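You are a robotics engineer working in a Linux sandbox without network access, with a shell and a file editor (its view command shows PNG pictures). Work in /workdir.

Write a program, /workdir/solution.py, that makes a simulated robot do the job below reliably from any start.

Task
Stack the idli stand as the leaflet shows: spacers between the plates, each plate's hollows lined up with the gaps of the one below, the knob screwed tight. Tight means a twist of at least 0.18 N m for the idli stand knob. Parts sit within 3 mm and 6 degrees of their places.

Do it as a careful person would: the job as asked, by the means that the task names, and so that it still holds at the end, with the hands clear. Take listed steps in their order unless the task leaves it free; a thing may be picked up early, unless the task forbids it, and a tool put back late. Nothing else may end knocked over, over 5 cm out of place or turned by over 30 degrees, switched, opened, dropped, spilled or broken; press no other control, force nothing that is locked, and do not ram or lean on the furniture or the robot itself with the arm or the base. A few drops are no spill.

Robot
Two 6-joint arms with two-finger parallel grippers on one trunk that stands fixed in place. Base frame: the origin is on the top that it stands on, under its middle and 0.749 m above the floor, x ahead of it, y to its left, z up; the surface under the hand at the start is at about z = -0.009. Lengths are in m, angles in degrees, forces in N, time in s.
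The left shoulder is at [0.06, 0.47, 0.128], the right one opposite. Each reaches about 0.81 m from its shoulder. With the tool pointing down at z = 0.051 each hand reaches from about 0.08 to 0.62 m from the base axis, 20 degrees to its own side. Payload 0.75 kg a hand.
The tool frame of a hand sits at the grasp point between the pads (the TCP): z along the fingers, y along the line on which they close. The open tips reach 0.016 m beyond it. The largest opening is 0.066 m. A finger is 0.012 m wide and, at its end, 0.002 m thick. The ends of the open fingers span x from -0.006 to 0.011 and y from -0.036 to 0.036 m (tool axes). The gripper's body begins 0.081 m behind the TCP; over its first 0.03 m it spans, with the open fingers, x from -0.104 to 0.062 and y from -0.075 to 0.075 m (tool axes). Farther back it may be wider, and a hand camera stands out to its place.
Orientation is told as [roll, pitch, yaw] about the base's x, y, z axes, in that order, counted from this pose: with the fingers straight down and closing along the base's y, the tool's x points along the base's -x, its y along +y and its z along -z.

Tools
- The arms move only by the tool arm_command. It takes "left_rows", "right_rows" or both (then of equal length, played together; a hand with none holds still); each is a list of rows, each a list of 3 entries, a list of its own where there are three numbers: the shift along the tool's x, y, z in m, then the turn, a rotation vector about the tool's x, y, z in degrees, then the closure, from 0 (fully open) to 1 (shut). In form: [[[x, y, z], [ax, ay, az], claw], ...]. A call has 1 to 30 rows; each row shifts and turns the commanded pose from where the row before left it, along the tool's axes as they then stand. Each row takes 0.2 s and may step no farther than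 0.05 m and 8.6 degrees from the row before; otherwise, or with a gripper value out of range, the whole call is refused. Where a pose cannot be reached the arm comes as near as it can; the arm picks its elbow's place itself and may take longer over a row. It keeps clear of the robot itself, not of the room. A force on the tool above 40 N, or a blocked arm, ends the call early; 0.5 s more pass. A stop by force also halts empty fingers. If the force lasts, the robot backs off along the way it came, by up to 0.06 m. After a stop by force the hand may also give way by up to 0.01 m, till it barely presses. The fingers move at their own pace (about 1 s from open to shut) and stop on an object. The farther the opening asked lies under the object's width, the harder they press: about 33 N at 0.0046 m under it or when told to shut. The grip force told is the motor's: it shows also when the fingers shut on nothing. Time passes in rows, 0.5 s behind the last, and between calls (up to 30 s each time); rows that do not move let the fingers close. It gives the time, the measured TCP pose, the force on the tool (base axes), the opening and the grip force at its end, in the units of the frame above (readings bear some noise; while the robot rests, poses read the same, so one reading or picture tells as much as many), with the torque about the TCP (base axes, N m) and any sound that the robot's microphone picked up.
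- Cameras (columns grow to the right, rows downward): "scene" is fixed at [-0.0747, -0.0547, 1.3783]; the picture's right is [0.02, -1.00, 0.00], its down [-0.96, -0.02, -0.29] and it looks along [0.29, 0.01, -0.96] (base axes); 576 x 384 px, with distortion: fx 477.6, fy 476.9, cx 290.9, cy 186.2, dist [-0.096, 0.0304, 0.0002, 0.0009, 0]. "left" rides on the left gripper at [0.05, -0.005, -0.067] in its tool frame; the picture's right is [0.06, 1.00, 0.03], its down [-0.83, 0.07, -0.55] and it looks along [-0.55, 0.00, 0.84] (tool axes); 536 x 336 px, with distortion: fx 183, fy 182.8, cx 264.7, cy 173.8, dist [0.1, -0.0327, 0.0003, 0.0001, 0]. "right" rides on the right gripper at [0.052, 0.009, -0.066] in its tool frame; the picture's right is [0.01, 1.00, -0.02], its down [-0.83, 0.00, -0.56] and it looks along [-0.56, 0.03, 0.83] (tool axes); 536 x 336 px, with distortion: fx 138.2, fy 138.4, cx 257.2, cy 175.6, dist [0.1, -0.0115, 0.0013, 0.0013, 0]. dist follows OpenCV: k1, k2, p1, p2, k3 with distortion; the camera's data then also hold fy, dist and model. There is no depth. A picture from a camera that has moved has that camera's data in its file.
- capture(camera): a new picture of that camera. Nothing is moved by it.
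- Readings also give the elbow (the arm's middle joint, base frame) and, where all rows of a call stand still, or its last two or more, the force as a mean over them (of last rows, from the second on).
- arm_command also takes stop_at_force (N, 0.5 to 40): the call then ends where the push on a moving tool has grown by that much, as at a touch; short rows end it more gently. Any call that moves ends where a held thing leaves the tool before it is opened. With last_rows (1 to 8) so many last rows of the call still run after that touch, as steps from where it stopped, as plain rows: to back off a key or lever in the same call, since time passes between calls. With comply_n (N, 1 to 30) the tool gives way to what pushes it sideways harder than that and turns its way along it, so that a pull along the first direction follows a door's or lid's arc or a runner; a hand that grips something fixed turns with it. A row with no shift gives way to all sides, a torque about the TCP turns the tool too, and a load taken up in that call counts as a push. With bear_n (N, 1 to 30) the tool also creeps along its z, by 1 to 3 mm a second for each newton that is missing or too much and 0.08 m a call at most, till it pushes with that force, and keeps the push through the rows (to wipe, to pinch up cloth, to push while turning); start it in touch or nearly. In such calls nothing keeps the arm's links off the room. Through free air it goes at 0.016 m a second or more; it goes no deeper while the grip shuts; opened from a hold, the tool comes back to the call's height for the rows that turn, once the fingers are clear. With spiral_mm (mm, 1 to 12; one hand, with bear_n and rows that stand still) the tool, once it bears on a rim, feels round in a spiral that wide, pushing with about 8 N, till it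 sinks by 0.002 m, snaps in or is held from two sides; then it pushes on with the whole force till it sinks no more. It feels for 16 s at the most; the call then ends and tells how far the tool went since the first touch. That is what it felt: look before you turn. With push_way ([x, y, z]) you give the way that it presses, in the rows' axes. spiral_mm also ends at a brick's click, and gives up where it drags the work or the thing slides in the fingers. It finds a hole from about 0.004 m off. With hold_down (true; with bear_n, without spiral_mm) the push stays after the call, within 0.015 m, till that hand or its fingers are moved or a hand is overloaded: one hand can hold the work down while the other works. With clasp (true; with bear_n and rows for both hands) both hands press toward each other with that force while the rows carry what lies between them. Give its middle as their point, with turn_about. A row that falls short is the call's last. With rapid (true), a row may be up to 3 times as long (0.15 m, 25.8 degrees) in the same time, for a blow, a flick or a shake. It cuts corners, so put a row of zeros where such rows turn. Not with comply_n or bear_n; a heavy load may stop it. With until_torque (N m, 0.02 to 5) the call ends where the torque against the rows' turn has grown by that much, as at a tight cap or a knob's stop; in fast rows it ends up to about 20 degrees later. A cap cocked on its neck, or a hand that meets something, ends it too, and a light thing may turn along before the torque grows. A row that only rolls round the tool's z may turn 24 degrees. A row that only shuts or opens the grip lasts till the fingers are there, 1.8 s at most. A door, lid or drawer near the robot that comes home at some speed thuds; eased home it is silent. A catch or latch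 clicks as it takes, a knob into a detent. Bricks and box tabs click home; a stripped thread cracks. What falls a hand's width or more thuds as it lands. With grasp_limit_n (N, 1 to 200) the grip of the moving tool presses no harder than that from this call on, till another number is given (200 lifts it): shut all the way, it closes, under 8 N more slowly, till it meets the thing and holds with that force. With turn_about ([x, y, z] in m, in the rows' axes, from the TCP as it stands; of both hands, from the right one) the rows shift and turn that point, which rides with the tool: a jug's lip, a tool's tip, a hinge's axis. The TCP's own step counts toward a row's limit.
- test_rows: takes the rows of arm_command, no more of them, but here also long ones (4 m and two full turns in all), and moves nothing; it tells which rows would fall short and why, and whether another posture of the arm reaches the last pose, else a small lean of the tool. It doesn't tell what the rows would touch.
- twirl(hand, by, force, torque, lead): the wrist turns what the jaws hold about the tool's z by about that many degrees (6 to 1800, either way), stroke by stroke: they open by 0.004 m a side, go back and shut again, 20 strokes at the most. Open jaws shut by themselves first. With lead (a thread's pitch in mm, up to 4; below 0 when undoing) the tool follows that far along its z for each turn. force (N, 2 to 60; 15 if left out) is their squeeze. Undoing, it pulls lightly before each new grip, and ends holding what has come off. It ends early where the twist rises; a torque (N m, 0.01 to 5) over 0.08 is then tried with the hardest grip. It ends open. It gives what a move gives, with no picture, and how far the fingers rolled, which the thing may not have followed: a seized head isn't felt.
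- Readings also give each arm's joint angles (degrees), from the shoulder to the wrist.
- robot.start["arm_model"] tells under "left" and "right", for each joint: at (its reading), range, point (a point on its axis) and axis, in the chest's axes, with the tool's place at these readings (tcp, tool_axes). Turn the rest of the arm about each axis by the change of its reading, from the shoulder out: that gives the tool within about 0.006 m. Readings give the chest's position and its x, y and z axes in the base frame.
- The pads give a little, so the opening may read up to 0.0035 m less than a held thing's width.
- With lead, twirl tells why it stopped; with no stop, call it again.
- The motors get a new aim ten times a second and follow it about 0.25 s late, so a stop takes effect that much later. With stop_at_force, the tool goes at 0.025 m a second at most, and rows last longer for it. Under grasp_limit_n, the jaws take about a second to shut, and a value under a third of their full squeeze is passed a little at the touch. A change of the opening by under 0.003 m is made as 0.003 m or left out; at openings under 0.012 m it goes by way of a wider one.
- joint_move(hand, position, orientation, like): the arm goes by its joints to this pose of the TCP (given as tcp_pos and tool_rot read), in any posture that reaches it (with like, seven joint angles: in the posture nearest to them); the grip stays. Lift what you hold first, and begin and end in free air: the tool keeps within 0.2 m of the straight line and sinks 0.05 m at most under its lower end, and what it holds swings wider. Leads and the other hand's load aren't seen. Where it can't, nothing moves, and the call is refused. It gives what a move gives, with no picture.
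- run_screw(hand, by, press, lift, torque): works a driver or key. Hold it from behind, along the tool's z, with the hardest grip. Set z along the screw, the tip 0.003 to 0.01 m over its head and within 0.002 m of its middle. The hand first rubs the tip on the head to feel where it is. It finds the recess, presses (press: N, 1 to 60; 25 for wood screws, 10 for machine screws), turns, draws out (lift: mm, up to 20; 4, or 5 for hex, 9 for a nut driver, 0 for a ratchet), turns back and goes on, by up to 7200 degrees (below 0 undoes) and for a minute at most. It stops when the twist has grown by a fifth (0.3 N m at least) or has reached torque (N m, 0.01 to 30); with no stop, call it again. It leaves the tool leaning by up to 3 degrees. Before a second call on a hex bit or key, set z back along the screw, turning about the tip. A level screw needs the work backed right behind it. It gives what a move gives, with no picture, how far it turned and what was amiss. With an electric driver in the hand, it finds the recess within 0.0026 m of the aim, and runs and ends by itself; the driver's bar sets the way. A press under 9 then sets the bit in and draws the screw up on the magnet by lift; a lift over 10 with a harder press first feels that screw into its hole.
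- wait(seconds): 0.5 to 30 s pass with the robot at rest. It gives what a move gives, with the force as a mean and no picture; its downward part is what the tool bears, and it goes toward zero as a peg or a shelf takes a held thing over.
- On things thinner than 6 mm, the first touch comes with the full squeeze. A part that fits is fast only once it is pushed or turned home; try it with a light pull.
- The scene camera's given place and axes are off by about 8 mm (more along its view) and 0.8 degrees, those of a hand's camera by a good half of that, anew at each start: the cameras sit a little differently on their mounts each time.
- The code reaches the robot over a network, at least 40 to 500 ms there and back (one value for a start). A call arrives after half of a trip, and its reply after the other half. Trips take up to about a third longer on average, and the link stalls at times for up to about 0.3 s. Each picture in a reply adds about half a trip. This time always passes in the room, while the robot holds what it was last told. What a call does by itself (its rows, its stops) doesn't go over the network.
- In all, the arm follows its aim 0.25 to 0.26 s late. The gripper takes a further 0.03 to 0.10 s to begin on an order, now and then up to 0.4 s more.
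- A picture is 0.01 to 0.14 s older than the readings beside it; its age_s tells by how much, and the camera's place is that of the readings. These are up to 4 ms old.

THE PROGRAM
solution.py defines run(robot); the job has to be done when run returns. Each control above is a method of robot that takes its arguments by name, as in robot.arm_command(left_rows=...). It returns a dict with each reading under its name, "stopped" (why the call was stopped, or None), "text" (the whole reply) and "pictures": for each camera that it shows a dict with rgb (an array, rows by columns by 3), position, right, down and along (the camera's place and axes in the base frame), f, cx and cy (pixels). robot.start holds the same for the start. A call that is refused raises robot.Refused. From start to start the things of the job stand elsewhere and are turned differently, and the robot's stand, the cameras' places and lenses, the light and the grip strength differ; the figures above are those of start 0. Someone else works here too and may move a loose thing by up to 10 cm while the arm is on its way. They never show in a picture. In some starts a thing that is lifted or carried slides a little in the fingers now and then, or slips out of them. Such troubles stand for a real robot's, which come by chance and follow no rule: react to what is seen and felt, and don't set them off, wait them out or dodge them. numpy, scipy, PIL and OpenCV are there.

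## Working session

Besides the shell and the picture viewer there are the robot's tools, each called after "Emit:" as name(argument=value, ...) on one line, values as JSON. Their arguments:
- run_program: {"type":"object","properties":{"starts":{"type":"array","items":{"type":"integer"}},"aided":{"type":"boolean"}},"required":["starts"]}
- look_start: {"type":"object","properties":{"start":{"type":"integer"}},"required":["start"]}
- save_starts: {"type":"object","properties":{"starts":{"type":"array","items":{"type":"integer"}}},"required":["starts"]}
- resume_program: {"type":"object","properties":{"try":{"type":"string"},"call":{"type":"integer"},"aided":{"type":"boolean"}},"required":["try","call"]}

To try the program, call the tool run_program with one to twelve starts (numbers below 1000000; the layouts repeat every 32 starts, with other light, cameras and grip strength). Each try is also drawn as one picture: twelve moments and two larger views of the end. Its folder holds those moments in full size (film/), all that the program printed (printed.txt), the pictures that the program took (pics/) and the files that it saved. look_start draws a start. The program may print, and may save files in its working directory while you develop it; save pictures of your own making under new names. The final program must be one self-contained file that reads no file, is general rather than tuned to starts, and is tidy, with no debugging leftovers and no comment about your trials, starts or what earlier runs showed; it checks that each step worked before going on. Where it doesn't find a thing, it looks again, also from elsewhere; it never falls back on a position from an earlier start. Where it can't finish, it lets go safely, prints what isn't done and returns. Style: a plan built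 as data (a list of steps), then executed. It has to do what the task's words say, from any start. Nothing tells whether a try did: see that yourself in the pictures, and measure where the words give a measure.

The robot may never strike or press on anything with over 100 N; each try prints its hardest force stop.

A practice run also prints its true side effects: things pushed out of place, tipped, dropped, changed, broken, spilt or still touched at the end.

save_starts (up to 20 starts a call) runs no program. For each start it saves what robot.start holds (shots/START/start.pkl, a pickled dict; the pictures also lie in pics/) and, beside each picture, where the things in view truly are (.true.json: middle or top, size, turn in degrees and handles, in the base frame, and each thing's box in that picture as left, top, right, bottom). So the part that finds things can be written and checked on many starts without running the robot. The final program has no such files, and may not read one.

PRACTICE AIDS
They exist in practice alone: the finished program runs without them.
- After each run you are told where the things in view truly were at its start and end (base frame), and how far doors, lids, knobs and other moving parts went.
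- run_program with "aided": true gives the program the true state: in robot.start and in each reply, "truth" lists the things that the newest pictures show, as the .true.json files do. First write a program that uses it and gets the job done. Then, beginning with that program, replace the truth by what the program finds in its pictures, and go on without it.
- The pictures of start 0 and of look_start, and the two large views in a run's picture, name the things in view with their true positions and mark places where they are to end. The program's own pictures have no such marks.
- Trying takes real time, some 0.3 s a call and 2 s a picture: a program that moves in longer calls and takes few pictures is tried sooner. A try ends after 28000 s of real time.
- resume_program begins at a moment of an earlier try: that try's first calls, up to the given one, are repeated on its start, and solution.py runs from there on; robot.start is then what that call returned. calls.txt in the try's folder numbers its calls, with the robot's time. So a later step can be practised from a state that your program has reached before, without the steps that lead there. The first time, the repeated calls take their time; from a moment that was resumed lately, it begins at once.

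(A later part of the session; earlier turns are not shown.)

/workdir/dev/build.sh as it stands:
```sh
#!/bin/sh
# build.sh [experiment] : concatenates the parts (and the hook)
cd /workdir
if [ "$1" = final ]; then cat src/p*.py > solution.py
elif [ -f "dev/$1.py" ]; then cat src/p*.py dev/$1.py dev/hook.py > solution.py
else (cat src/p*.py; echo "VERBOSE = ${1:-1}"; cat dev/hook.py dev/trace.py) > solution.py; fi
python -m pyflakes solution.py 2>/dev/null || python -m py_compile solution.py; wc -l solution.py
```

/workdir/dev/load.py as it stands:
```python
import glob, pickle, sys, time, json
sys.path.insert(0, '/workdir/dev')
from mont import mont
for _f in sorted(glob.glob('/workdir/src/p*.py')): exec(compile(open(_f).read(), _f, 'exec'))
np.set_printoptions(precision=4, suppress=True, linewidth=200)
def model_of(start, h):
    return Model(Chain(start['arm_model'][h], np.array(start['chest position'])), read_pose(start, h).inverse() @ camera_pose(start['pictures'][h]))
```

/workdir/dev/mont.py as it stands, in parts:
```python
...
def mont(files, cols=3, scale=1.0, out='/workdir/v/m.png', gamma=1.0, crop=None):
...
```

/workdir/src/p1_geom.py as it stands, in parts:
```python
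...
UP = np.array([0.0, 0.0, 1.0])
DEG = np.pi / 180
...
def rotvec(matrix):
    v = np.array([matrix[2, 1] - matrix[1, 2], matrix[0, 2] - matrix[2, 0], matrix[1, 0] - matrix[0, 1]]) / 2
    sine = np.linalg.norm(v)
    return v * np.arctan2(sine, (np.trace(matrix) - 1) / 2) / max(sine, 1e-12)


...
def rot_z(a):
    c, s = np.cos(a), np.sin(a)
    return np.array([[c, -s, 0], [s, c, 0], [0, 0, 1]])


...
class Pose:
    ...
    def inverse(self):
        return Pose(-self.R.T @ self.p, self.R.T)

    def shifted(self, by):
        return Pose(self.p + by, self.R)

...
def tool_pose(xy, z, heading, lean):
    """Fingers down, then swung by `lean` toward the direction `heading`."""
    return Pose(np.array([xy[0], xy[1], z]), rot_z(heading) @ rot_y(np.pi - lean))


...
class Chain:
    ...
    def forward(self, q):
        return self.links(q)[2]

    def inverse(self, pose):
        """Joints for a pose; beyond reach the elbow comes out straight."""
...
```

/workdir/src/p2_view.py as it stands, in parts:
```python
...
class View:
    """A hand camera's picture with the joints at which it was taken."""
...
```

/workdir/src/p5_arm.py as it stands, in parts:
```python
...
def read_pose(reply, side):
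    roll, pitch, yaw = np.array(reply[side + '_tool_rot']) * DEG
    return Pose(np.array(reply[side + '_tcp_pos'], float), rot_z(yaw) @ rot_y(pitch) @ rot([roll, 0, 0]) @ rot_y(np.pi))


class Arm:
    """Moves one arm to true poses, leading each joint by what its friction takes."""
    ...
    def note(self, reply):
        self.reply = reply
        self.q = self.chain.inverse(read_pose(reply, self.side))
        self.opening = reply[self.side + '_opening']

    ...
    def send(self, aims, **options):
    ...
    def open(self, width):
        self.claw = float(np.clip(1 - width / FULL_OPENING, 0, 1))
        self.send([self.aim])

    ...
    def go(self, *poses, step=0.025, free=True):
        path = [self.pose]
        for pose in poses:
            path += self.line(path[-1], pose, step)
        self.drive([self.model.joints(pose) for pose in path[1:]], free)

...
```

View /workdir/runs/008_start9/film.png

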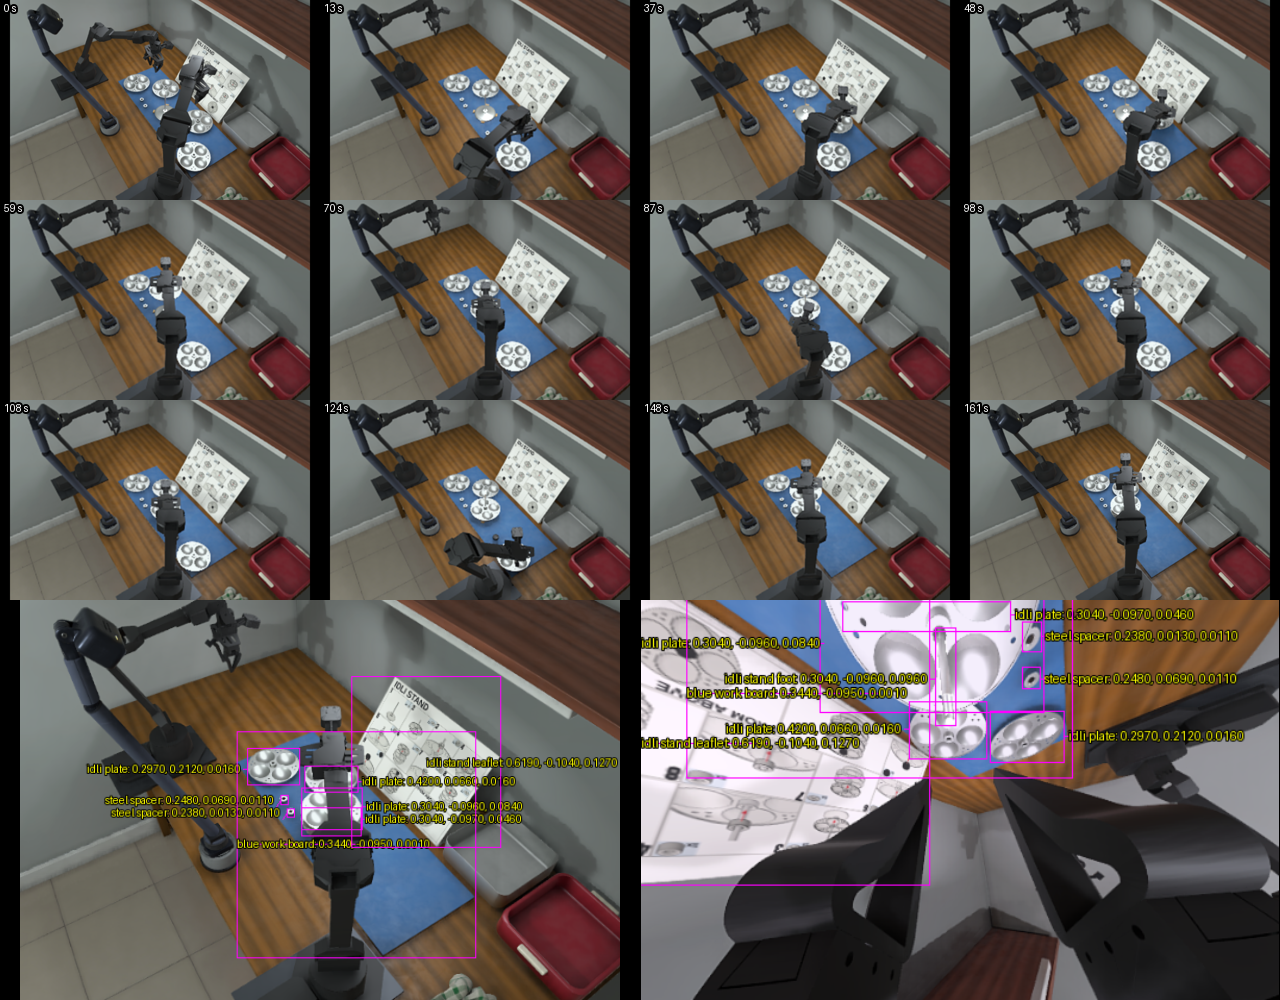

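```bash
cd /workdir && cat >> dev/load.py <<'EOF'
def load(run):
    d = pickle.load(open(glob.glob(f'/workdir/runs/{run}/log.pkl')[-1], 'rb'))
    return d['start'], [e for e in d['log'] if e['kind'] == 'pic'], [e for e in d['log'] if e['kind'] == 'move']
def view_of(st, e):
    M = model_of(st, e['side']); M.x = e['x']; return View(e['pic'], M, e['opening'])
def bgr(v): return v.rgb[:, :, ::-1].astype(np.uint8).copy()
EOF
cat > /tmp/t4.py <<'EOF'
exec(open('/workdir/dev/load.py').read())
st,P,Mv=load('008_start9')
C=model_of(st,'right').chain
def J(q):
    T=C.forward(q); return np.array([np.r_[(C.forward(q+d).p-T.p), rotvec(C.forward(q+d).R@T.R.T)]/1e-5 for d in np.eye(6)*1e-5]).T
A=[];pq=None;pc=None
for e in Mv:
    if e['side']!='right': continue
    r=e['r']; q=C.inverse(read_pose(r,'right')); qc=C.inverse(Pose(*e['aim']))
    tau=-J(q).T@np.r_[r['right_wrist_force'],r['right_ft_torque']]
    A.append(np.r_[(qc-q)/DEG,tau])
    if pq is not None and (53<r['t']<60 or 92<r['t']<99 or r['t']<10): print(r['t'],'dcmd',((qc-pc)/DEG).round(2),'dq',((q-pq)/DEG).round(2),'trail',((qc-q)/DEG).round(2),'tau',tau.round(2))
    pq,pc=q,qc
A=np.array(A)
for j in range(6): print(j,np.polyfit(A[:,6+j],A[:,j],1),np.std(A[:,j]-np.polyval(np.polyfit(A[:,6+j],A[:,j],1),A[:,6+j])))
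print(Mv[20]['r']['text'])
print(q/DEG)
mont([e['pic']['rgb'][:,:,::-1] for e in [P[k] for k in (8,10,11,12,13,14,17,23,25,26,27,28,29,31,32,38)]],4,0.9)
EOF
python /tmp/t4.py
```

```text
6.4 dcmd [ -7.34   0.99   5.88   0.22  -7.43 -35.95] dq [ -7.04   0.74   5.9    0.18  -7.61 -35.51] trail [-0.31  0.25 -0.02  0.05  0.17 -0.45] tau [-0.05  0.72  0.86 -0.03  0.07 -0.07]
7.9 dcmd [0. 0. 0. 0. 0. 0.] dq [ 0.    0.12  0.02  0.1  -0.04 -0.09] trail [-0.31  0.14 -0.04 -0.06  0.22 -0.36] tau [-0.06  0.14 -0.08 -0.05 -0.04 -0.09]
9.5 dcmd [0. 0. 0. 0. 0. 0.] dq [ 0.02  0.09  0.03  0.   -0.02  0.02] trail [-0.33  0.04 -0.08 -0.06  0.24 -0.38] tau [-0.26  0.5  -0.03 -0.1  -0.25 -0.04]
53.6 dcmd [ 0.02  0.2   5.6   0.   -5.2   0.16] dq [-0.03  0.22  4.99 -0.47 -5.11  0.39] trail [ 0.42 -0.18  0.2   0.24 -0.19  0.53] tau [ 0.54  0.18  0.02  0.25 -0.02  0.09]
54.5 dcmd [ 0.17 -0.96 -1.07  0.    0.   -0.  ] dq [ 0.04  0.03 -0.3   0.03 -0.13  0.1 ] trail [ 0.56 -1.17 -0.58  0.21 -0.06  0.44] tau [ 0.48 -1.7  -1.74  0.3  -0.46  0.13]
55.3 dcmd [-0.01 -0.05  1.14 -0.   -0.   -0.  ] dq [ 0.18 -0.24  0.68 -0.26 -0.34  0.32] trail [ 0.37 -0.98 -0.12  0.47  0.28  0.11] tau [ 0.4  -0.43  1.86  0.16  1.26  0.04]
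56.1 dcmd [ 0.12 -0.2  -0.8  -0.    0.   -0.  ] dq [ 0.03  0.03 -0.52  0.57  0.48 -0.26] trail [ 0.45 -1.21 -0.39 -0.1  -0.2   0.37] tau [-0.03 -1.66 -1.74 -0.04 -0.48 -0.04]
57.0 dcmd [-0.79  0.18 -0.23  0.   -0.    0.  ] dq [-0.16 -0.06 -0.11 -0.09 -0.22  0.01] trail [-0.17 -0.97 -0.51 -0.01  0.02  0.36] tau [-0.42 -1.67 -1.35 -0.13 -0.39  0.03]
57.8 dcmd [ 0.62 -0.11  1.08 -0.   -0.    0.  ] dq [ 0.    0.06  0.08 -0.32  0.27  0.29] trail [ 0.45 -1.13  0.49  0.32 -0.25  0.07] tau [ 0.49 -0.53  1.38  0.22  1.13  0.07]
58.6 dcmd [ 0.12  0.1  -1.11 -0.    0.   -0.  ] dq [ 0.38 -0.    0.04 -0.18 -0.04  0.01] trail [ 0.19 -1.03 -0.67  0.49 -0.21  0.06] tau [ 0.53 -1.72 -1.23  0.21 -0.24  0.08]
92.7 dcmd [ 0.39  0.76  7.18 -0.25 -7.66  0.44] dq [-0.09  0.97  6.2   0.17 -7.37 -0.  ] trail [ 0.52  0.22 -0.05 -0.23  0.02  0.6 ] tau [-0.07  0.85  0.91 -0.05  0.2  -0.  ]
93.6 dcmd [-0.16 -1.3  -0.72  0.   -0.    0.  ] dq [ 0.04 -0.17 -0.05 -0.09  0.13  0.02] trail [ 0.32 -0.9  -0.72 -0.14 -0.11  0.59] tau [-0.06 -1.79 -1.47 -0.04 -0.25 -0.02]
94.4 dcmd [ 0.07 -0.02 -0.09  0.    0.    0.  ] dq [ 0.02 -0.16 -0.15 -0.22 -0.49  0.08] trail [ 0.37 -0.77 -0.66  0.08  0.38  0.51] tau [ 0.17 -0.79  0.73  0.06  0.63  0.03]
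95.2 dcmd [ 0.08 -0.18  1.3  -0.   -0.   -0.  ] dq [-0.03 -0.15  0.71 -0.25  0.14  0.15] trail [ 0.47 -0.79 -0.08  0.33  0.24  0.36] tau [0.47 0.32 2.22 0.19 1.31 0.07]
96.1 dcmd [ 0.09  1.15 -1.1  -0.   -0.    0.  ] dq [ 0.23  0.02  0.01 -0.17 -0.03  0.31] trail [ 0.33  0.34 -1.19  0.5   0.27  0.05] tau [ 0.44 -0.65 -2.15  0.2  -1.22  0.06]
96.9 dcmd [ 0.08 -0.01  0.02 -0.   -0.   -0.  ] dq [ 0.25  0.25 -0.35 -0.18  0.1   0.34] trail [ 0.16  0.07 -0.82  0.69  0.18 -0.29] tau [ 0.36 -0.25 -2.08  0.17 -1.34  0.08]
97.7 dcmd [-0.32 -1.05 -0.17  0.   -0.   -0.  ] dq [ 0.02 -0.04 -0.37  0.37  0.3   0.1 ] trail [-0.18 -0.94 -0.62  0.31 -0.13 -0.39] tau [-0.33 -1.86 -1.55 -0.11 -0.27 -0.03]
0 [ 0.4022 -0.1449] 0.41773134297642256
1 [ 0.31  -0.234] 0.34657078781147
2 [ 0.3164 -0.0768] 0.3145746310898987
3 [1.8463 0.0525] 0.7130051076650052
4 [-0.0689 -0.0293] 0.3556132236282119
5 [1.1814 0.0166] 0.5302694226530519
t: 44.3
left_tcp_pos: [0.2973, 0.4517, 0.2708]
left_tool_rot: [-1.1, -0.5, 0.0]
left_wrist_force: [4.6, -2.0, 2.9]
left_ft_torque: [0.0, -0.07, 0.12]
left_opening: 0.0661
left_gripper_force: 0.1
left_joint angles: [3.5, -22.7, 0.0, 104.6, 1.1, 97.6, 3.7]
left_elbow: [-0.001, 0.4739, 0.4281]
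right_tcp_pos: [0.414, -0.2521, 0.0374]
right_tool_rot: [-0.5, -32.7, 48.6]
right_wrist_force: [4.3, 2.7, 0.4]
right_ft_torque: [0.02, 0.06, 0.09]
right_opening: 0.0428
right_gripper_force: 0.1
right_joint angles: [26.2, 7.9, 0.0, 126.9, 39.0, 18.2, -56.7]
right_elbow: [0.15, -0.4261, 0.417]
right joints allow a turn about the tool's z of: [230.0, -120.0]
chest position: [0.0001, -0.0001, 0.1279]
chest axes: [[1.0, 0.0, 0.0], [0.0, 1.0, 0.0], [0.0, 0.0, 1.0]]
[58.2243 -3.9996 97.1905 -1.2236 54.4255  1.4924]
```

View /workdir/v/m.png

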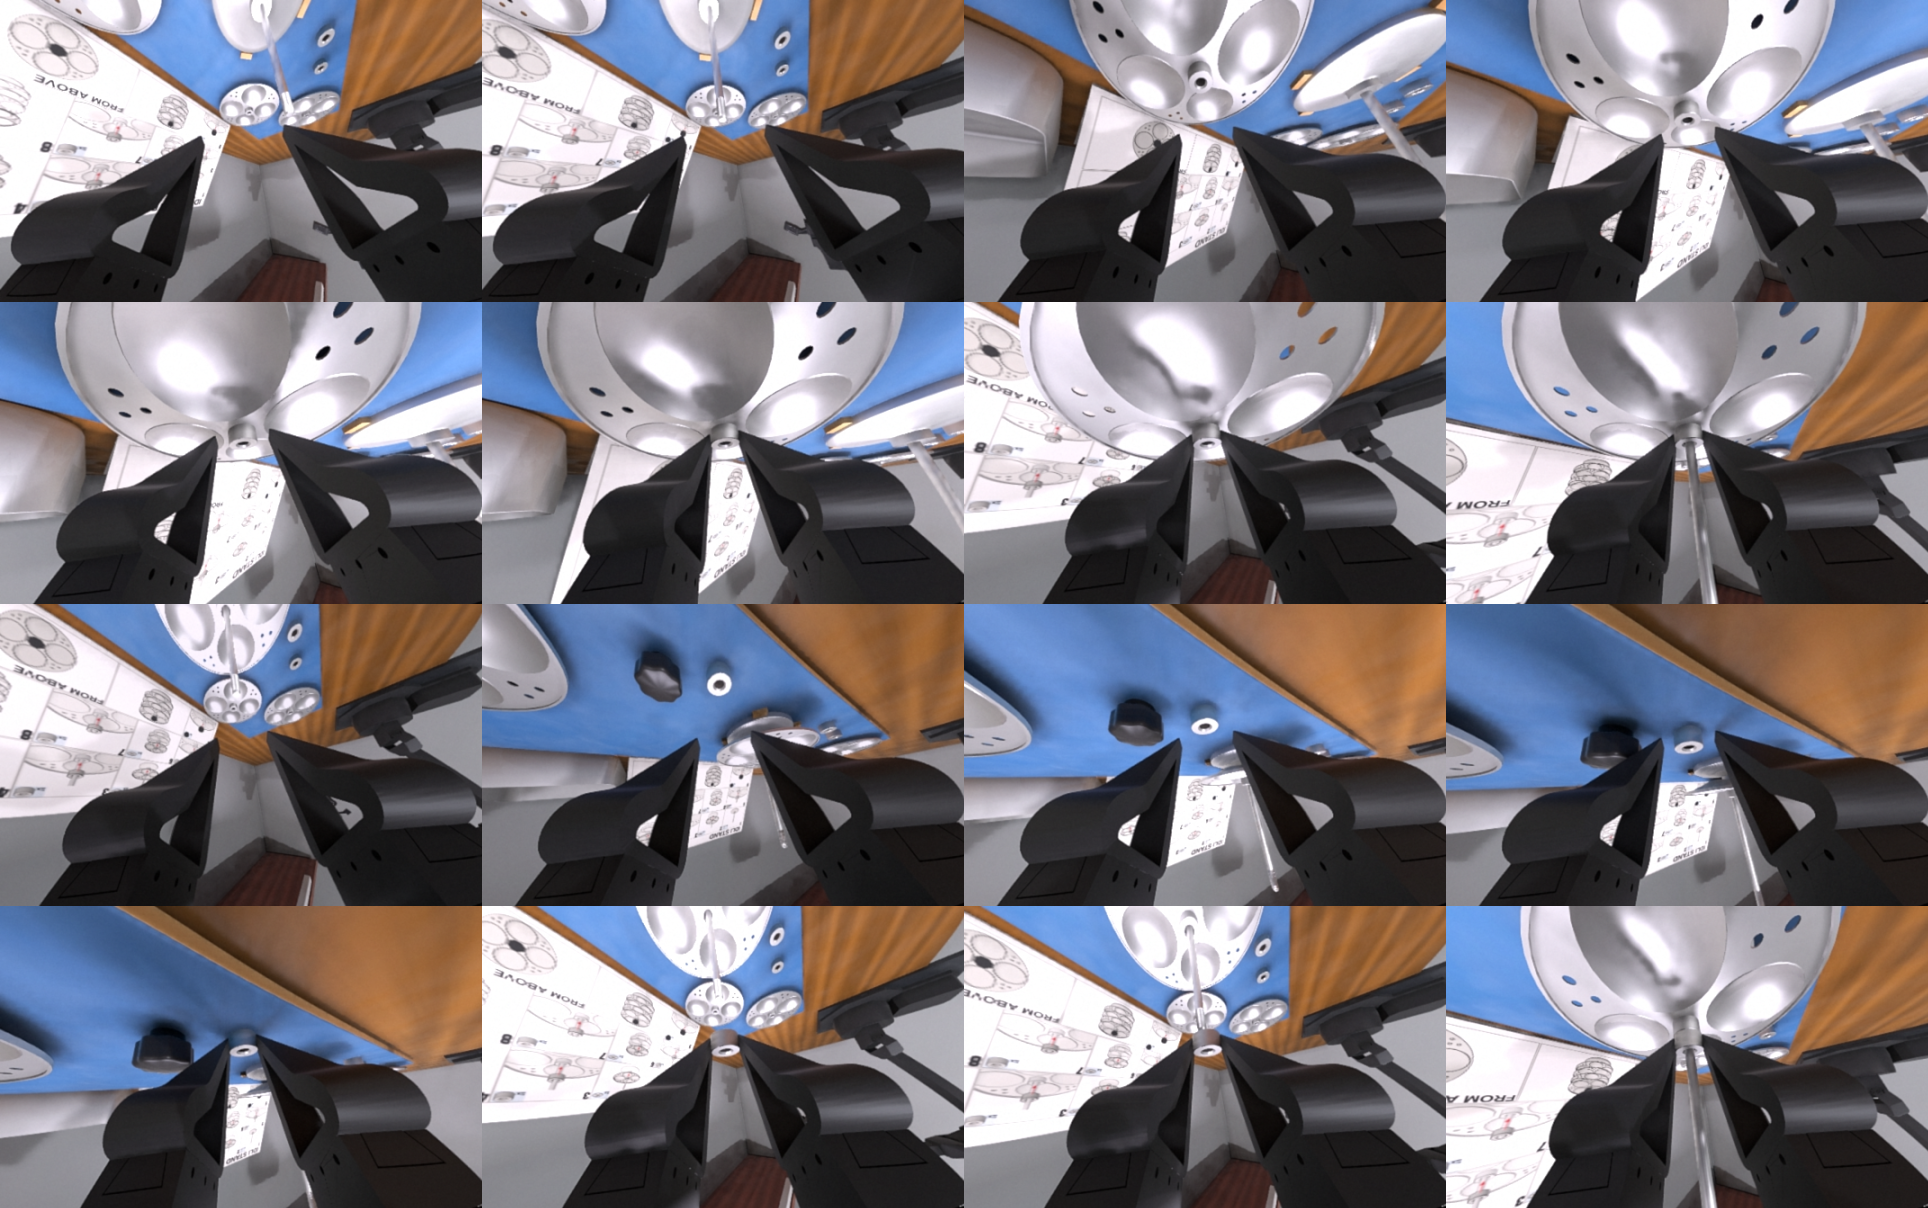

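```bash
cd /workdir && cat > dev/e6.py <<'EOF'
VERBOSE = 0
def run(robot):
    L, A = Arm(robot, 'left'), Arm(robot, 'right')
    C = A.chain
    L.go(tool_pose([0.3, 0.45], 0.27, 0, 0))
    T = tool_pose([0.3, -0.1], 0.25, 1.0, 32 * DEG)
    A.go(T.shifted(0.03 * UP), T)
    def rep(tag):
        print(tag, 'trail', ((C.inverse(A.aim) - A.q) / DEG).round(2), 'pos', ((C.forward(A.q).p - A.aim.p) @ rot_z(1.0) * 1000).round(1), 'rot', (rotvec(A.aim.R.T @ C.forward(A.q).R) / DEG).round(2), 'F', (np.array(A.reply['right_wrist_force']) @ rot_z(1.0)).round(1), A.reply['right_joint angles'])
    rep('arrive')
    for n in (1, 1, 1, 1, 5, 5, 20, 20):
        A.send([A.aim] * n); rep('still %d' % n)
    for k in range(3):
        A.note(robot.wait(seconds=3)); rep('wait')
    for name, d in (('rad', [1, 0, 0]), ('lat', [0, 1, 0]), ('up', [0, 0, 1])):
        for s in [1] * 14 + [-1] * 14:
            A.send([A.aim.shifted(rot_z(1.0) @ d * 0.001 * s)]); rep(name + '%+d' % s)
EOF
dev/build.sh e6
```

```text
654 solution.py
```

Emit:
run_program(starts=[9], aided=true)

```text
start 9: the program ran to its end; ended at 105 s after 97 calls; force stops 0; side effects: none; picture: runs/009_start9/film.png
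truly, at the start (base frame, m): idli plate middle [0.297, 0.212, 0.016], turned 47.0 degrees; steel spacer middle [0.248, 0.069, 0.011], turned 38.0 degrees; idli plate middle [0.416, -0.247, 0.016], turned 15.0 degrees; steel spacer middle [0.238, 0.013, 0.011], turned -21.0 degrees; idli plate middle [0.42, 0.066, 0.016], turned -2.0 degrees; steel spacer middle [0.233, -0.217, 0.011], turned 81.0 degrees; idli plate middle [0.259, -0.405, 0.016], turned 139.0 degrees; idli stand knob middle [0.247, -0.264, 0.017], turned -161.0 degrees; idli stand foot middle [0.304, -0.093, 0.096], turned -92.0 degrees; blue work board middle [0.344, -0.095, 0.001], turned -92.0 degrees; idli stand leaflet middle [0.619, -0.104, 0.127], turned -92.0 degrees; steel liner middle [0.611, -0.449, 0.026], turned -92.0 degrees
truly, at the end (base frame, m): idli plate middle [0.297, 0.212, 0.016], turned 47.0 degrees; steel spacer middle [0.248, 0.069, 0.011], turned 38.0 degrees; idli plate middle [0.416, -0.247, 0.016], turned 15.0 degrees; steel spacer middle [0.238, 0.013, 0.011], turned -21.0 degrees; idli plate middle [0.42, 0.066, 0.016], turned -2.0 degrees; idli plate middle [0.259, -0.405, 0.016], turned 139.0 degrees; idli stand foot middle [0.304, -0.093, 0.096], turned -92.0 degrees; blue work board middle [0.344, -0.095, 0.001], turned -92.0 degrees; idli stand leaflet middle [0.619, -0.104, 0.127], turned -92.0 degrees
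] [57.6, -3.8, 0.0, 95.6, -0.1, 58.0, -0.3]
up+1 trail [-0.4  -0.61 -0.83  0.48  0.23 -0.46] pos [ -0.6   1.6 -10. ] rot [ 0.19  1.21 -0.13] F [ 1.1  0.2 -3.2] [57.6, -3.8, 0.0, 95.6, -0.1, 58.0, -0.3]
up+1 trail [-0.4  -0.61 -0.96  0.47  0.36 -0.46] pos [ -0.6   1.6 -10.7] rot [ 0.19  1.21 -0.13] F [ 0.7  0.2 -3.4] [57.6, -3.8, 0.0, 95.6, -0.1, 58.0, -0.3]
up-1 trail [-0.4  -0.58 -0.51  0.48 -0.02 -0.47] pos [-0.3  1.7 -8. ] rot [ 0.19  1.11 -0.13] F [-0.3  1.1 -2.2] [57.6, -3.8, 0.0, 95.4, -0.1, 58.1, -0.3]
up-1 trail [-0.41 -0.59 -0.3   0.48 -0.21 -0.48] pos [-0.3  1.7 -7. ] rot [ 0.19  1.11 -0.13] F [ 2.2  0.2 -0.3] [57.6, -3.8, 0.0, 95.4, -0.1, 58.1, -0.3]
up-1 trail [-0.4  -0.57 -0.12  0.48 -0.21 -0.47] pos [ 0.2  1.7 -5.6] rot [ 0.19  0.91 -0.13] F [2.5 1.  0.3] [57.6, -3.8, 0.0, 95.4, -0.1, 57.9, -0.3]
up-1 trail [-0.39 -0.47 -0.03  0.47 -0.21 -0.46] pos [ 0.3  1.6 -4.1] rot [ 0.19  0.71 -0.13] F [6.6 0.9 2.4] [57.6, -3.9, 0.0, 95.4, -0.1, 57.8, -0.3]
up-1 trail [-0.38 -0.45  0.06  0.46 -0.11 -0.45] pos [ 0.8  1.6 -3.2] rot [ 0.19  0.51 -0.13] F [5.5 1.1 2.7] [57.6, -3.9, 0.0, 95.5, -0.1, 57.5, -0.3]
up-1 trail [-0.41 -0.49  0.    0.48 -0.12 -0.49] pos [ 0.7  1.7 -3.9] rot [ 0.19  0.61 -0.13] F [5.5 1.  2.7] [57.6, -3.9, 0.0, 95.8, -0.1, 57.3, -0.3]
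up-1 trail [-0.4  -0.47  0.06  0.48 -0.   -0.48] pos [ 1.2  1.7 -3.1] rot [ 0.19  0.41 -0.12] F [4.8 1.6 2.1] [57.6, -3.9, 0.0, 95.9, -0.1, 57.0, -0.3]
up-1 trail [-0.4  -0.46  0.23  0.48 -0.17 -0.48] pos [ 1.2  1.7 -2.2] rot [ 0.19  0.41 -0.12] F [4.7 1.6 2.9] [57.6, -3.9, 0.0, 95.9, -0.1, 57.0, -0.3]
up-1 trail [-0.4  -0.44  0.09  0.48 -0.15 -0.47] pos [ 0.7  1.7 -3. ] rot [ 0.19  0.51 -0.13] F [5.8 1.  2.4] [57.6, -3.9, 0.0, 96.2, -0.1, 56.8, -0.3]
up-1 trail [-0.38 -0.47  0.    0.47 -0.14 -0.46] pos [ 0.6  1.5 -3.8] rot [ 0.19  0.61 -0.13] F [6.5 0.6 2.6] [57.6, -3.9, 0.0, 96.5, -0.1, 56.5, -0.3]
up-1 trail [-0.38 -0.47  0.04  0.47 -0.17 -0.46] pos [ 0.6  1.5 -3.6] rot [ 0.19  0.61 -0.13] F [6.4 0.3 2.3] [57.6, -3.9, 0.0, 96.7, -0.1, 56.4, -0.3]
up-1 trail [-0.38 -0.47  0.24  0.47 -0.27 -0.46] pos [ 0.9  1.5 -2.4] rot [ 0.19  0.51 -0.13] F [ 5.3 -0.3  3.5] [57.6, -3.9, 0.0, 96.7, -0.1, 56.3, -0.3]
up-1 trail [-0.37 -0.44  0.17  0.46 -0.13 -0.45] pos [ 1.1  1.5 -2.4] rot [ 0.19  0.41 -0.12] F [5.  0.9 2.1] [57.6, -3.9, 0.0, 96.9, -0.1, 56.0, -0.3]
up-1 trail [-0.36 -0.43  0.19  0.46 -0.17 -0.44] pos [ 1.   1.5 -2.2] rot [ 0.19  0.41 -0.12] F [ 4.  -0.   1.8] [57.6, -3.9, 0.0, 97.1, -0.1, 55.8, -0.3]
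```

```bash
cd /workdir && head -72 runs/009_start9/printed.txt
```

```text
arrive trail [ 0.03  0.44  0.    0.53 -0.15 -0.58] pos [-1.4 -1.7  3.2] rot [ 0.45 -0.29  0.3 ] F [ 0.7 -0.4  3.1] [57.2, -4.7, 0.0, 97.2, -0.1, 55.8, -0.2]
still 1 trail [ 0.03  0.44 -0.07  0.53 -0.07 -0.58] pos [-1.4 -1.7  2.8] rot [ 0.45 -0.29  0.3 ] F [ 0.4 -0.   3.3] [57.2, -4.7, 0.0, 97.3, -0.1, 55.7, -0.2]
still 1 trail [ 0.03  0.44 -0.07  0.53 -0.07 -0.58] pos [-1.4 -1.7  2.8] rot [ 0.45 -0.29  0.3 ] F [ 0.4 -0.   2.4] [57.2, -4.7, 0.0, 97.3, -0.1, 55.7, -0.2]
still 1 trail [ 0.03  0.44 -0.07  0.53 -0.07 -0.58] pos [-1.4 -1.7  2.8] rot [ 0.45 -0.29  0.3 ] F [1.  0.3 2.6] [57.2, -4.7, 0.0, 97.3, -0.1, 55.7, -0.2]
still 1 trail [ 0.03  0.44 -0.07  0.53 -0.07 -0.58] pos [-1.4 -1.7  2.8] rot [ 0.45 -0.29  0.3 ] F [ 0.8 -0.8  2.4] [57.2, -4.7, 0.0, 97.3, -0.1, 55.7, -0.2]
still 5 trail [ 0.03  0.44 -0.07  0.53 -0.07 -0.58] pos [-1.4 -1.7  2.8] rot [ 0.45 -0.29  0.3 ] F [ 0.1 -0.4  3.6] [57.2, -4.7, 0.0, 97.3, -0.1, 55.7, -0.2]
still 5 trail [ 0.03  0.44 -0.07  0.53 -0.07 -0.58] pos [-1.4 -1.7  2.8] rot [ 0.45 -0.29  0.3 ] F [ 0.2 -0.1  2.9] [57.2, -4.7, 0.0, 97.3, -0.1, 55.7, -0.2]
still 20 trail [ 0.03  0.44 -0.07  0.53 -0.07 -0.58] pos [-1.4 -1.7  2.8] rot [ 0.45 -0.29  0.3 ] F [1.2 0.  2.9] [57.2, -4.7, 0.0, 97.3, -0.1, 55.7, -0.2]
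still 20 trail [ 0.03  0.44 -0.07  0.53 -0.07 -0.58] pos [-1.4 -1.7  2.8] rot [ 0.45 -0.29  0.3 ] F [ 0.6 -0.1  2.8] [57.2, -4.7, 0.0, 97.3, -0.1, 55.7, -0.2]
wait trail [ 0.03  0.44 -0.07  0.53 -0.07 -0.58] pos [-1.4 -1.7  2.8] rot [ 0.45 -0.29  0.3 ] F [ 0.4 -0.3  3.6] [57.2, -4.7, 0.0, 97.3, -0.1, 55.7, -0.2]
wait trail [ 0.03  0.44 -0.07  0.53 -0.07 -0.58] pos [-1.4 -1.7  2.8] rot [ 0.45 -0.29  0.3 ] F [0.8 0.  3.3] [57.2, -4.7, 0.0, 97.3, -0.1, 55.7, -0.2]
wait trail [ 0.03  0.44 -0.09  0.53 -0.06 -0.58] pos [-1.4 -1.7  2.7] rot [ 0.45 -0.29  0.3 ] F [ 0.7 -0.6  2.5] [57.2, -4.7, 0.0, 97.3, -0.1, 55.7, -0.2]
rad+1 trail [ 0.01  0.44 -0.26  0.54  0.02 -0.59] pos [-1.7 -1.6  1.6] rot [ 0.45 -0.19  0.3 ] F [-2.3  0.4  1.7] [57.2, -4.6, 0.0, 97.3, -0.1, 55.6, -0.2]
rad+1 trail [ 0.03  0.37 -0.46  0.53 -0.01 -0.58] pos [-2.3 -1.7 -0.4] rot [0.45 0.11 0.3 ] F [-3.1 -0.1 -0.8] [57.2, -4.3, 0.0, 97.3, -0.1, 55.6, -0.2]
rad+1 trail [-0.03  0.33 -0.74  0.56  0.1  -0.64] pos [-2.8 -1.4 -2.4] rot [0.45 0.31 0.3 ] F [-5.1 -0.4 -2.3] [57.2, -4.0, 0.0, 97.3, -0.1, 55.6, -0.3]
rad+1 trail [ 0.03  0.39 -0.98  0.47  0.19 -0.46] pos [-3.4 -1.6 -3.5] rot [0.4  0.41 0.22] F [-5.5 -0.5 -2.2] [57.2, -3.9, 0.0, 97.3, -0.1, 55.6, -0.3]
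rad+1 trail [ 0.01  0.26 -0.73  0.48  0.17 -0.48] pos [-2.4 -1.4 -2.8] rot [0.4  0.31 0.22] F [-4.7 -1.1 -2.8] [57.2, -3.6, 0.0, 96.9, -0.1, 55.7, -0.3]
rad+1 trail [-0.04  0.17 -0.75  0.51  0.18 -0.53] pos [-2.3 -1.2 -3.6] rot [0.4  0.41 0.22] F [-4.5 -0.6 -2.8] [57.3, -3.3, 0.0, 96.7, -0.1, 55.7, -0.3]
rad+1 trail [-0.03  0.28 -0.73  0.51  0.14 -0.53] pos [-2.5 -1.2 -2.6] rot [0.4  0.31 0.22] F [-4.7 -0.1 -2.4] [57.3, -3.2, 0.0, 96.5, -0.1, 55.7, -0.3]
rad+1 trail [-0.05  0.31 -0.73  0.51  0.12 -0.55] pos [-2.6 -1.1 -2.5] rot [0.4  0.31 0.22] F [-5.2 -0.  -2.7] [57.3, -3.1, 0.0, 96.4, -0.1, 55.7, -0.3]
rad+1 trail [-0.01  0.26 -0.68  0.49  0.12 -0.49] pos [-2.4 -1.4 -2.5] rot [0.4  0.31 0.22] F [-6.   0.1 -3.3] [57.3, -2.9, 0.0, 96.1, -0.1, 55.7, -0.3]
rad+1 trail [-0.07  0.3  -0.71  0.53  0.1  -0.58] pos [-2.6 -1.  -2.4] rot [0.4  0.31 0.22] F [-4.9 -0.4 -3.3] [57.3, -2.7, 0.0, 95.9, -0.1, 55.8, -0.3]
rad+1 trail [-0.07  0.39 -0.83  0.52  0.14 -0.57] pos [-3.1 -1.  -2.5] rot [0.4  0.31 0.22] F [-5.1  1.  -2.8] [57.3, -2.6, 0.0, 95.8, -0.1, 55.8, -0.3]
rad+1 trail [-0.03  0.29 -0.7   0.5   0.1  -0.53] pos [-2.5 -1.2 -2.4] rot [0.4  0.31 0.22] F [-5.7  0.2 -2.5] [57.3, -2.3, 0.0, 95.4, -0.1, 55.8, -0.3]
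rad+1 trail [-0.05  0.31 -0.69  0.51  0.07 -0.55] pos [-2.6 -1.1 -2.2] rot [0.4  0.31 0.22] F [-5.   0.  -2.7] [57.2, -2.2, 0.0, 95.1, -0.1, 56.0, -0.3]
rad+1 trail [-0.05  0.37 -0.62  0.51 -0.05 -0.54] pos [-2.9 -1.1 -1.5] rot [0.4  0.31 0.22] F [-5.8 -0.5 -3.8] [57.3, -2.0, 0.0, 94.9, -0.1, 56.1, -0.3]
rad-1 trail [-0.04  0.16 -0.36  0.51 -0.11 -0.54] pos [-1.8 -1.1 -1.4] rot [0.4  0.31 0.22] F [-6.4  1.1 -3.2] [57.2, -2.0, 0.0, 94.8, -0.1, 56.1, -0.3]
rad-1 trail [-0.04 -0.03 -0.14  0.51 -0.14 -0.54] pos [-0.8 -1.1 -1.4] rot [0.4  0.31 0.22] F [-1.7  0.7 -1.8] [57.3, -2.0, 0.0, 94.8, -0.1, 56.1, -0.3]
rad-1 trail [-0.04 -0.19  0.03  0.51 -0.05 -0.53] pos [ 0.3 -1.2 -1.3] rot [0.4  0.21 0.22] F [2.6 0.2 1.9] [57.3, -2.0, 0.0, 94.8, -0.1, 56.1, -0.3]
rad-1 trail [-0.04 -0.38  0.25  0.51 -0.08 -0.53] pos [ 1.3 -1.2 -1.3] rot [0.4  0.21 0.22] F [ 3.7 -0.1  2.3] [57.3, -2.0, 0.0, 94.8, -0.1, 56.1, -0.3]
rad-1 trail [-0.04 -0.59  0.28  0.51 -0.09 -0.54] pos [ 1.8 -1.1 -2.8] rot [0.4  0.41 0.22] F [4.3 0.3 1. ] [57.3, -2.0, 0.0, 95.0, -0.1, 56.0, -0.3]
rad-1 trail [-0.01 -0.79  0.34  0.49 -0.26 -0.5 ] pos [ 1.9 -1.4 -4.2] rot [0.4  0.71 0.22] F [7.1 0.4 1.9] [57.3, -2.0, 0.0, 95.3, -0.1, 56.0, -0.3]
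rad-1 trail [-0.04 -0.76  0.1   0.51 -0.04 -0.53] pos [ 1.7 -1.2 -5.3] rot [0.4  0.71 0.22] F [ 6.4 -0.7  2.6] [57.3, -2.1, 0.0, 95.6, -0.1, 56.0, -0.3]
rad-1 trail [-0.05 -0.84  0.07  0.52  0.06 -0.55] pos [ 2.1 -1.1 -5.9] rot [0.4  0.71 0.22] F [ 6.8 -0.5  1.8] [57.3, -2.3, 0.0, 95.9, -0.1, 55.8, -0.3]
rad-1 trail [-0.1  -0.8   0.12  0.55 -0.02 -0.61] pos [ 1.9 -0.8 -5.4] rot [0.4  0.71 0.22] F [ 6.5 -0.5  2.4] [57.3, -2.6, 0.0, 96.1, -0.1, 55.8, -0.3]
rad-1 trail [-0.06 -0.74 -0.08  0.52  0.12 -0.56] pos [ 1.6 -1.1 -6.1] rot [0.4  0.71 0.22] F [6.3 0.1 1.5] [57.3, -2.8, 0.0, 96.4, -0.1, 55.7, -0.3]
rad-1 trail [-0.06 -0.93  0.13  0.52  0.1  -0.56] pos [ 2.6 -1.1 -6.1] rot [0.4  0.71 0.22] F [ 7.  -0.6  1.9] [57.3, -2.8, 0.0, 96.4, -0.1, 55.7, -0.3]
rad-1 trail [-0.06 -0.89  0.22  0.53  0.07 -0.57] pos [ 2.7 -1.  -5.2] rot [0.4  0.61 0.22] F [ 6.4 -0.9  1.5] [57.3, -3.0, 0.0, 96.6, -0.1, 55.7, -0.3]
rad-1 trail [-0.04 -0.7  -0.18  0.51  0.18 -0.54] pos [ 1.3 -1.1 -6.3] rot [0.4  0.71 0.22] F [7.  0.4 2.5] [57.3, -3.4, 0.0, 97.2, -0.1, 55.6, -0.2]
rad-1 trail [-0.07 -0.65 -0.1   0.53  0.05 -0.58] pos [ 1.1 -1.  -5.6] rot [0.4  0.71 0.22] F [ 6.8 -1.7  2. ] [57.3, -3.6, 0.0, 97.4, -0.1, 55.6, -0.2]
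lat+1 trail [ 0.1  -0.65 -0.16  0.43  0.11 -0.38] pos [ 1.1 -2.  -5.9] rot [0.4  0.71 0.22] F [4.3 0.  0.6] [57.3, -3.6, 0.0, 97.5, -0.1, 55.5, -0.2]
lat+1 trail [ 0.2  -0.65 -0.16  0.3   0.11 -0.13] pos [ 1.1 -2.4 -5.9] rot [0.34 0.71 0.13] F [ 3.6 -0.8  0.1] [57.4, -3.6, 0.0, 97.5, -0.2, 55.5, -0.2]
lat+1 trail [ 0.06 -0.66 -0.17  0.5   0.03 -0.2 ] pos [ 0.8 -1.9 -6.2] rot [ 0.44  0.81 -0.04] F [ 2.5 -0.7 -2.4] [57.6, -3.6, 0.0, 97.5, -0.4, 55.6, -0.1]
lat+1 trail [ 0.17 -0.67 -0.17  0.37  0.03  0.07] pos [ 0.9 -2.4 -6.2] rot [ 0.39  0.81 -0.13] F [ 3.4 -1.4 -0.7] [57.7, -3.6, 0.0, 97.5, -0.4, 55.6, 0.0]
lat+1 trail [ 0.06 -0.64 -0.21  0.44  0.05 -0.07] pos [ 0.7 -1.7 -6.3] rot [ 0.39  0.81 -0.13] F [ 4.4 -1.3 -0.9] [58.0, -3.6, 0.0, 97.5, -0.6, 55.6, 0.3]
lat+1 trail [ 0.23 -0.64 -0.22  0.33  0.05  0.13] pos [ 0.7 -2.7 -6.3] rot [ 0.39  0.81 -0.13] F [ 3.9 -0.1 -0.7] [58.0, -3.6, 0.0, 97.5, -0.6, 55.6, 0.3]
lat+1 trail [ 0.08 -0.66 -0.15  0.41  0.   -0.04] pos [ 0.9 -1.8 -6.1] rot [ 0.39  0.81 -0.13] F [ 1.8 -1.2 -1. ] [58.3, -3.6, 0.0, 97.5, -0.8, 55.6, 0.6]
lat+1 trail [ 0.13 -0.58 -0.21  0.39  0.07  0.01] pos [ 0.7 -2.1 -5.7] rot [ 0.39  0.71 -0.13] F [ 5.3 -0.1  0.3] [58.4, -3.7, 0.0, 97.5, -0.9, 55.6, 0.8]
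lat+1 trail [ 0.13 -0.55 -0.22  0.38  0.06  0.02] pos [ 0.6 -2.1 -5.6] rot [ 0.39  0.71 -0.13] F [ 4.4 -0.9 -1.3] [58.6, -3.7, 0.0, 97.4, -1.0, 55.6, 1.0]
lat+1 trail [ 0.04 -0.52 -0.24  0.44  0.04 -0.1 ] pos [ 0.4 -1.5 -5.5] rot [ 0.39  0.71 -0.13] F [ 4.9 -0.6  1.3] [58.9, -3.7, 0.0, 97.4, -1.1, 55.7, 1.4]
lat+1 trail [ 0.21 -0.51 -0.24  0.33  0.04  0.11] pos [ 0.4 -2.5 -5.5] rot [ 0.39  0.71 -0.13] F [ 5.7 -0.5  0.2] [58.9, -3.7, 0.0, 97.4, -1.2, 55.7, 1.4]
lat+1 trail [ 0.2  -0.56 -0.19  0.39  0.03 -0.02] pos [ 0.7 -2.7 -5.5] rot [ 0.44  0.71 -0.04] F [ 4.2 -0.5  1.9] [59.0, -3.7, 0.0, 97.4, -1.2, 55.6, 1.6]
lat+1 trail [ 0.17 -0.58 -0.17  0.35  0.03  0.07] pos [ 0.8 -2.3 -5.5] rot [ 0.39  0.71 -0.13] F [ 3.6 -0.1 -1.2] [59.2, -3.7, 0.0, 97.4, -1.4, 55.6, 1.8]
lat+1 trail [-0.02 -0.51 -0.23  0.46  0.01 -0.16] pos [ 0.4 -1.2 -5.4] rot [ 0.39  0.71 -0.13] F [ 3.  -0.6 -0.1] [59.6, -3.7, 0.0, 97.4, -1.6, 55.6, 2.2]
lat-1 trail [-0.19 -0.51 -0.22  0.57  0.01 -0.37] pos [ 0.4 -0.2 -5.4] rot [ 0.39  0.71 -0.13] F [ 3.3 -0.4  0.6] [59.6, -3.7, 0.0, 97.4, -1.6, 55.6, 2.2]
lat-1 trail [-0.38 -0.53 -0.21  0.69  0.   -0.6 ] pos [ 0.4  1.  -5.4] rot [ 0.39  0.71 -0.13] F [ 2.5  0.4 -0.6] [59.6, -3.7, 0.0, 97.4, -1.6, 55.6, 2.2]
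lat-1 trail [-0.53 -0.53 -0.2   0.66  0.01 -0.71] pos [ 0.4  2.2 -5.4] rot [ 0.29  0.71 -0.13] F [4.1 1.  0.4] [59.5, -3.7, 0.0, 97.4, -1.4, 55.6, 2.0]
lat-1 trail [-0.48 -0.53 -0.2   0.51  0.01 -0.59] pos [ 0.4  2.2 -5.4] rot [ 0.19  0.71 -0.13] F [3.4 0.2 0.1] [59.4, -3.7, 0.0, 97.5, -1.3, 55.6, 1.9]
lat-1 trail [-0.41 -0.56 -0.13  0.47 -0.03 -0.5 ] pos [ 0.6  1.8 -5.2] rot [ 0.19  0.71 -0.13] F [4.  0.9 0.3] [59.2, -3.7, 0.0, 97.5, -1.1, 55.6, 1.6]
lat-1 trail [-0.42 -0.56 -0.17  0.48  0.01 -0.51] pos [ 0.6  1.9 -5.4] rot [ 0.19  0.71 -0.13] F [3.8 1.3 0. ] [59.0, -3.7, 0.0, 97.5, -1.0, 55.6, 1.4]
lat-1 trail [-0.59 -0.56 -0.16  0.59  0.01 -0.72] pos [ 0.6  2.9 -5.4] rot [ 0.19  0.71 -0.13] F [4.4 0.9 0.1] [59.0, -3.7, 0.0, 97.5, -1.0, 55.6, 1.4]
lat-1 trail [-0.49 -0.55 -0.16  0.65 -0.01 -0.67] pos [ 0.5  1.9 -5.3] rot [ 0.29  0.71 -0.13] F [3.2 0.7 0.6] [58.7, -3.7, 0.0, 97.5, -0.8, 55.6, 1.0]
lat-1 trail [-0.47 -0.55 -0.2   0.58  0.04 -0.53] pos [ 0.5  2.  -5.5] rot [ 0.24  0.71 -0.21] F [2.7 0.4 0.2] [58.6, -3.7, 0.0, 97.5, -0.8, 55.6, 0.8]
lat-1 trail [-0.55 -0.52 -0.19  0.63  0.   -0.62] pos [ 0.4  2.4 -5.3] rot [ 0.24  0.71 -0.21] F [ 3.3  1.5 -0.2] [58.4, -3.8, 0.0, 97.5, -0.7, 55.6, 0.6]
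lat-1 trail [-0.58 -0.56 -0.17  0.65  0.02 -0.65] pos [ 0.6  2.6 -5.4] rot [ 0.24  0.71 -0.21] F [2.7 0.8 0. ] [58.3, -3.8, 0.0, 97.5, -0.6, 55.6, 0.5]
lat-1 trail [-0.62 -0.54 -0.16  0.68 -0.02 -0.7 ] pos [ 0.5  2.8 -5.2] rot [ 0.24  0.71 -0.21] F [ 3.   1.  -0.4] [58.2, -3.8, 0.0, 97.5, -0.5, 55.6, 0.3]
lat-1 trail [-0.57 -0.54 -0.17  0.53  0.01 -0.58] pos [ 0.5  2.9 -5.3] rot [ 0.14  0.71 -0.21] F [ 3.8  0.5 -0.4] [58.0, -3.8, 0.0, 97.5, -0.4, 55.6, 0.1]
lat-1 trail [-0.37 -0.52 -0.2   0.47 -0.09 -0.45] pos [ 0.1  1.5 -5.5] rot [ 0.19  0.81 -0.13] F [ 3.2  1.7 -1.1] [57.6, -3.8, 0.0, 97.5, -0.1, 55.7, -0.3]
up+1 trail [-0.38 -0.52 -0.39  0.48  0.11 -0.47] pos [ 0.1  1.6 -6.5] rot [ 0.19  0.81 -0.13] F [ 3.5  1.4 -0.5] [57.6, -3.8, 0.0, 97.5, -0.1, 55.7, -0.3]
up+1 trail [-0.39 -0.52 -0.59  0.48  0.2  -0.47] pos [-0.3  1.6 -7.7] rot [ 0.19  0.91 -0.13] F [ 2.4  0.6 -1.5] [57.6, -3.8, 0.0, 97.5, -0.1, 55.9, -0.3]
up+1 trail [-0.39 -0.54 -0.72  0.48  0.16 -0.48] pos [-0.8  1.6 -8.9] rot [ 0.19  1.11 -0.13] F [-0.4  0.8 -2.8] [57.6, -3.8, 0.0, 97.5, -0.1, 56.0, -0.3]
up+1 trail [-0.39 -0.55 -0.87  0.48  0.12 -0.47] pos [ -1.4   1.6 -10.1] rot [ 0.19  1.31 -0.13] F [ 0.5  0.4 -3.5] [57.6, -3.8, 0.0, 97.4, -0.1, 56.2, -0.3]
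```

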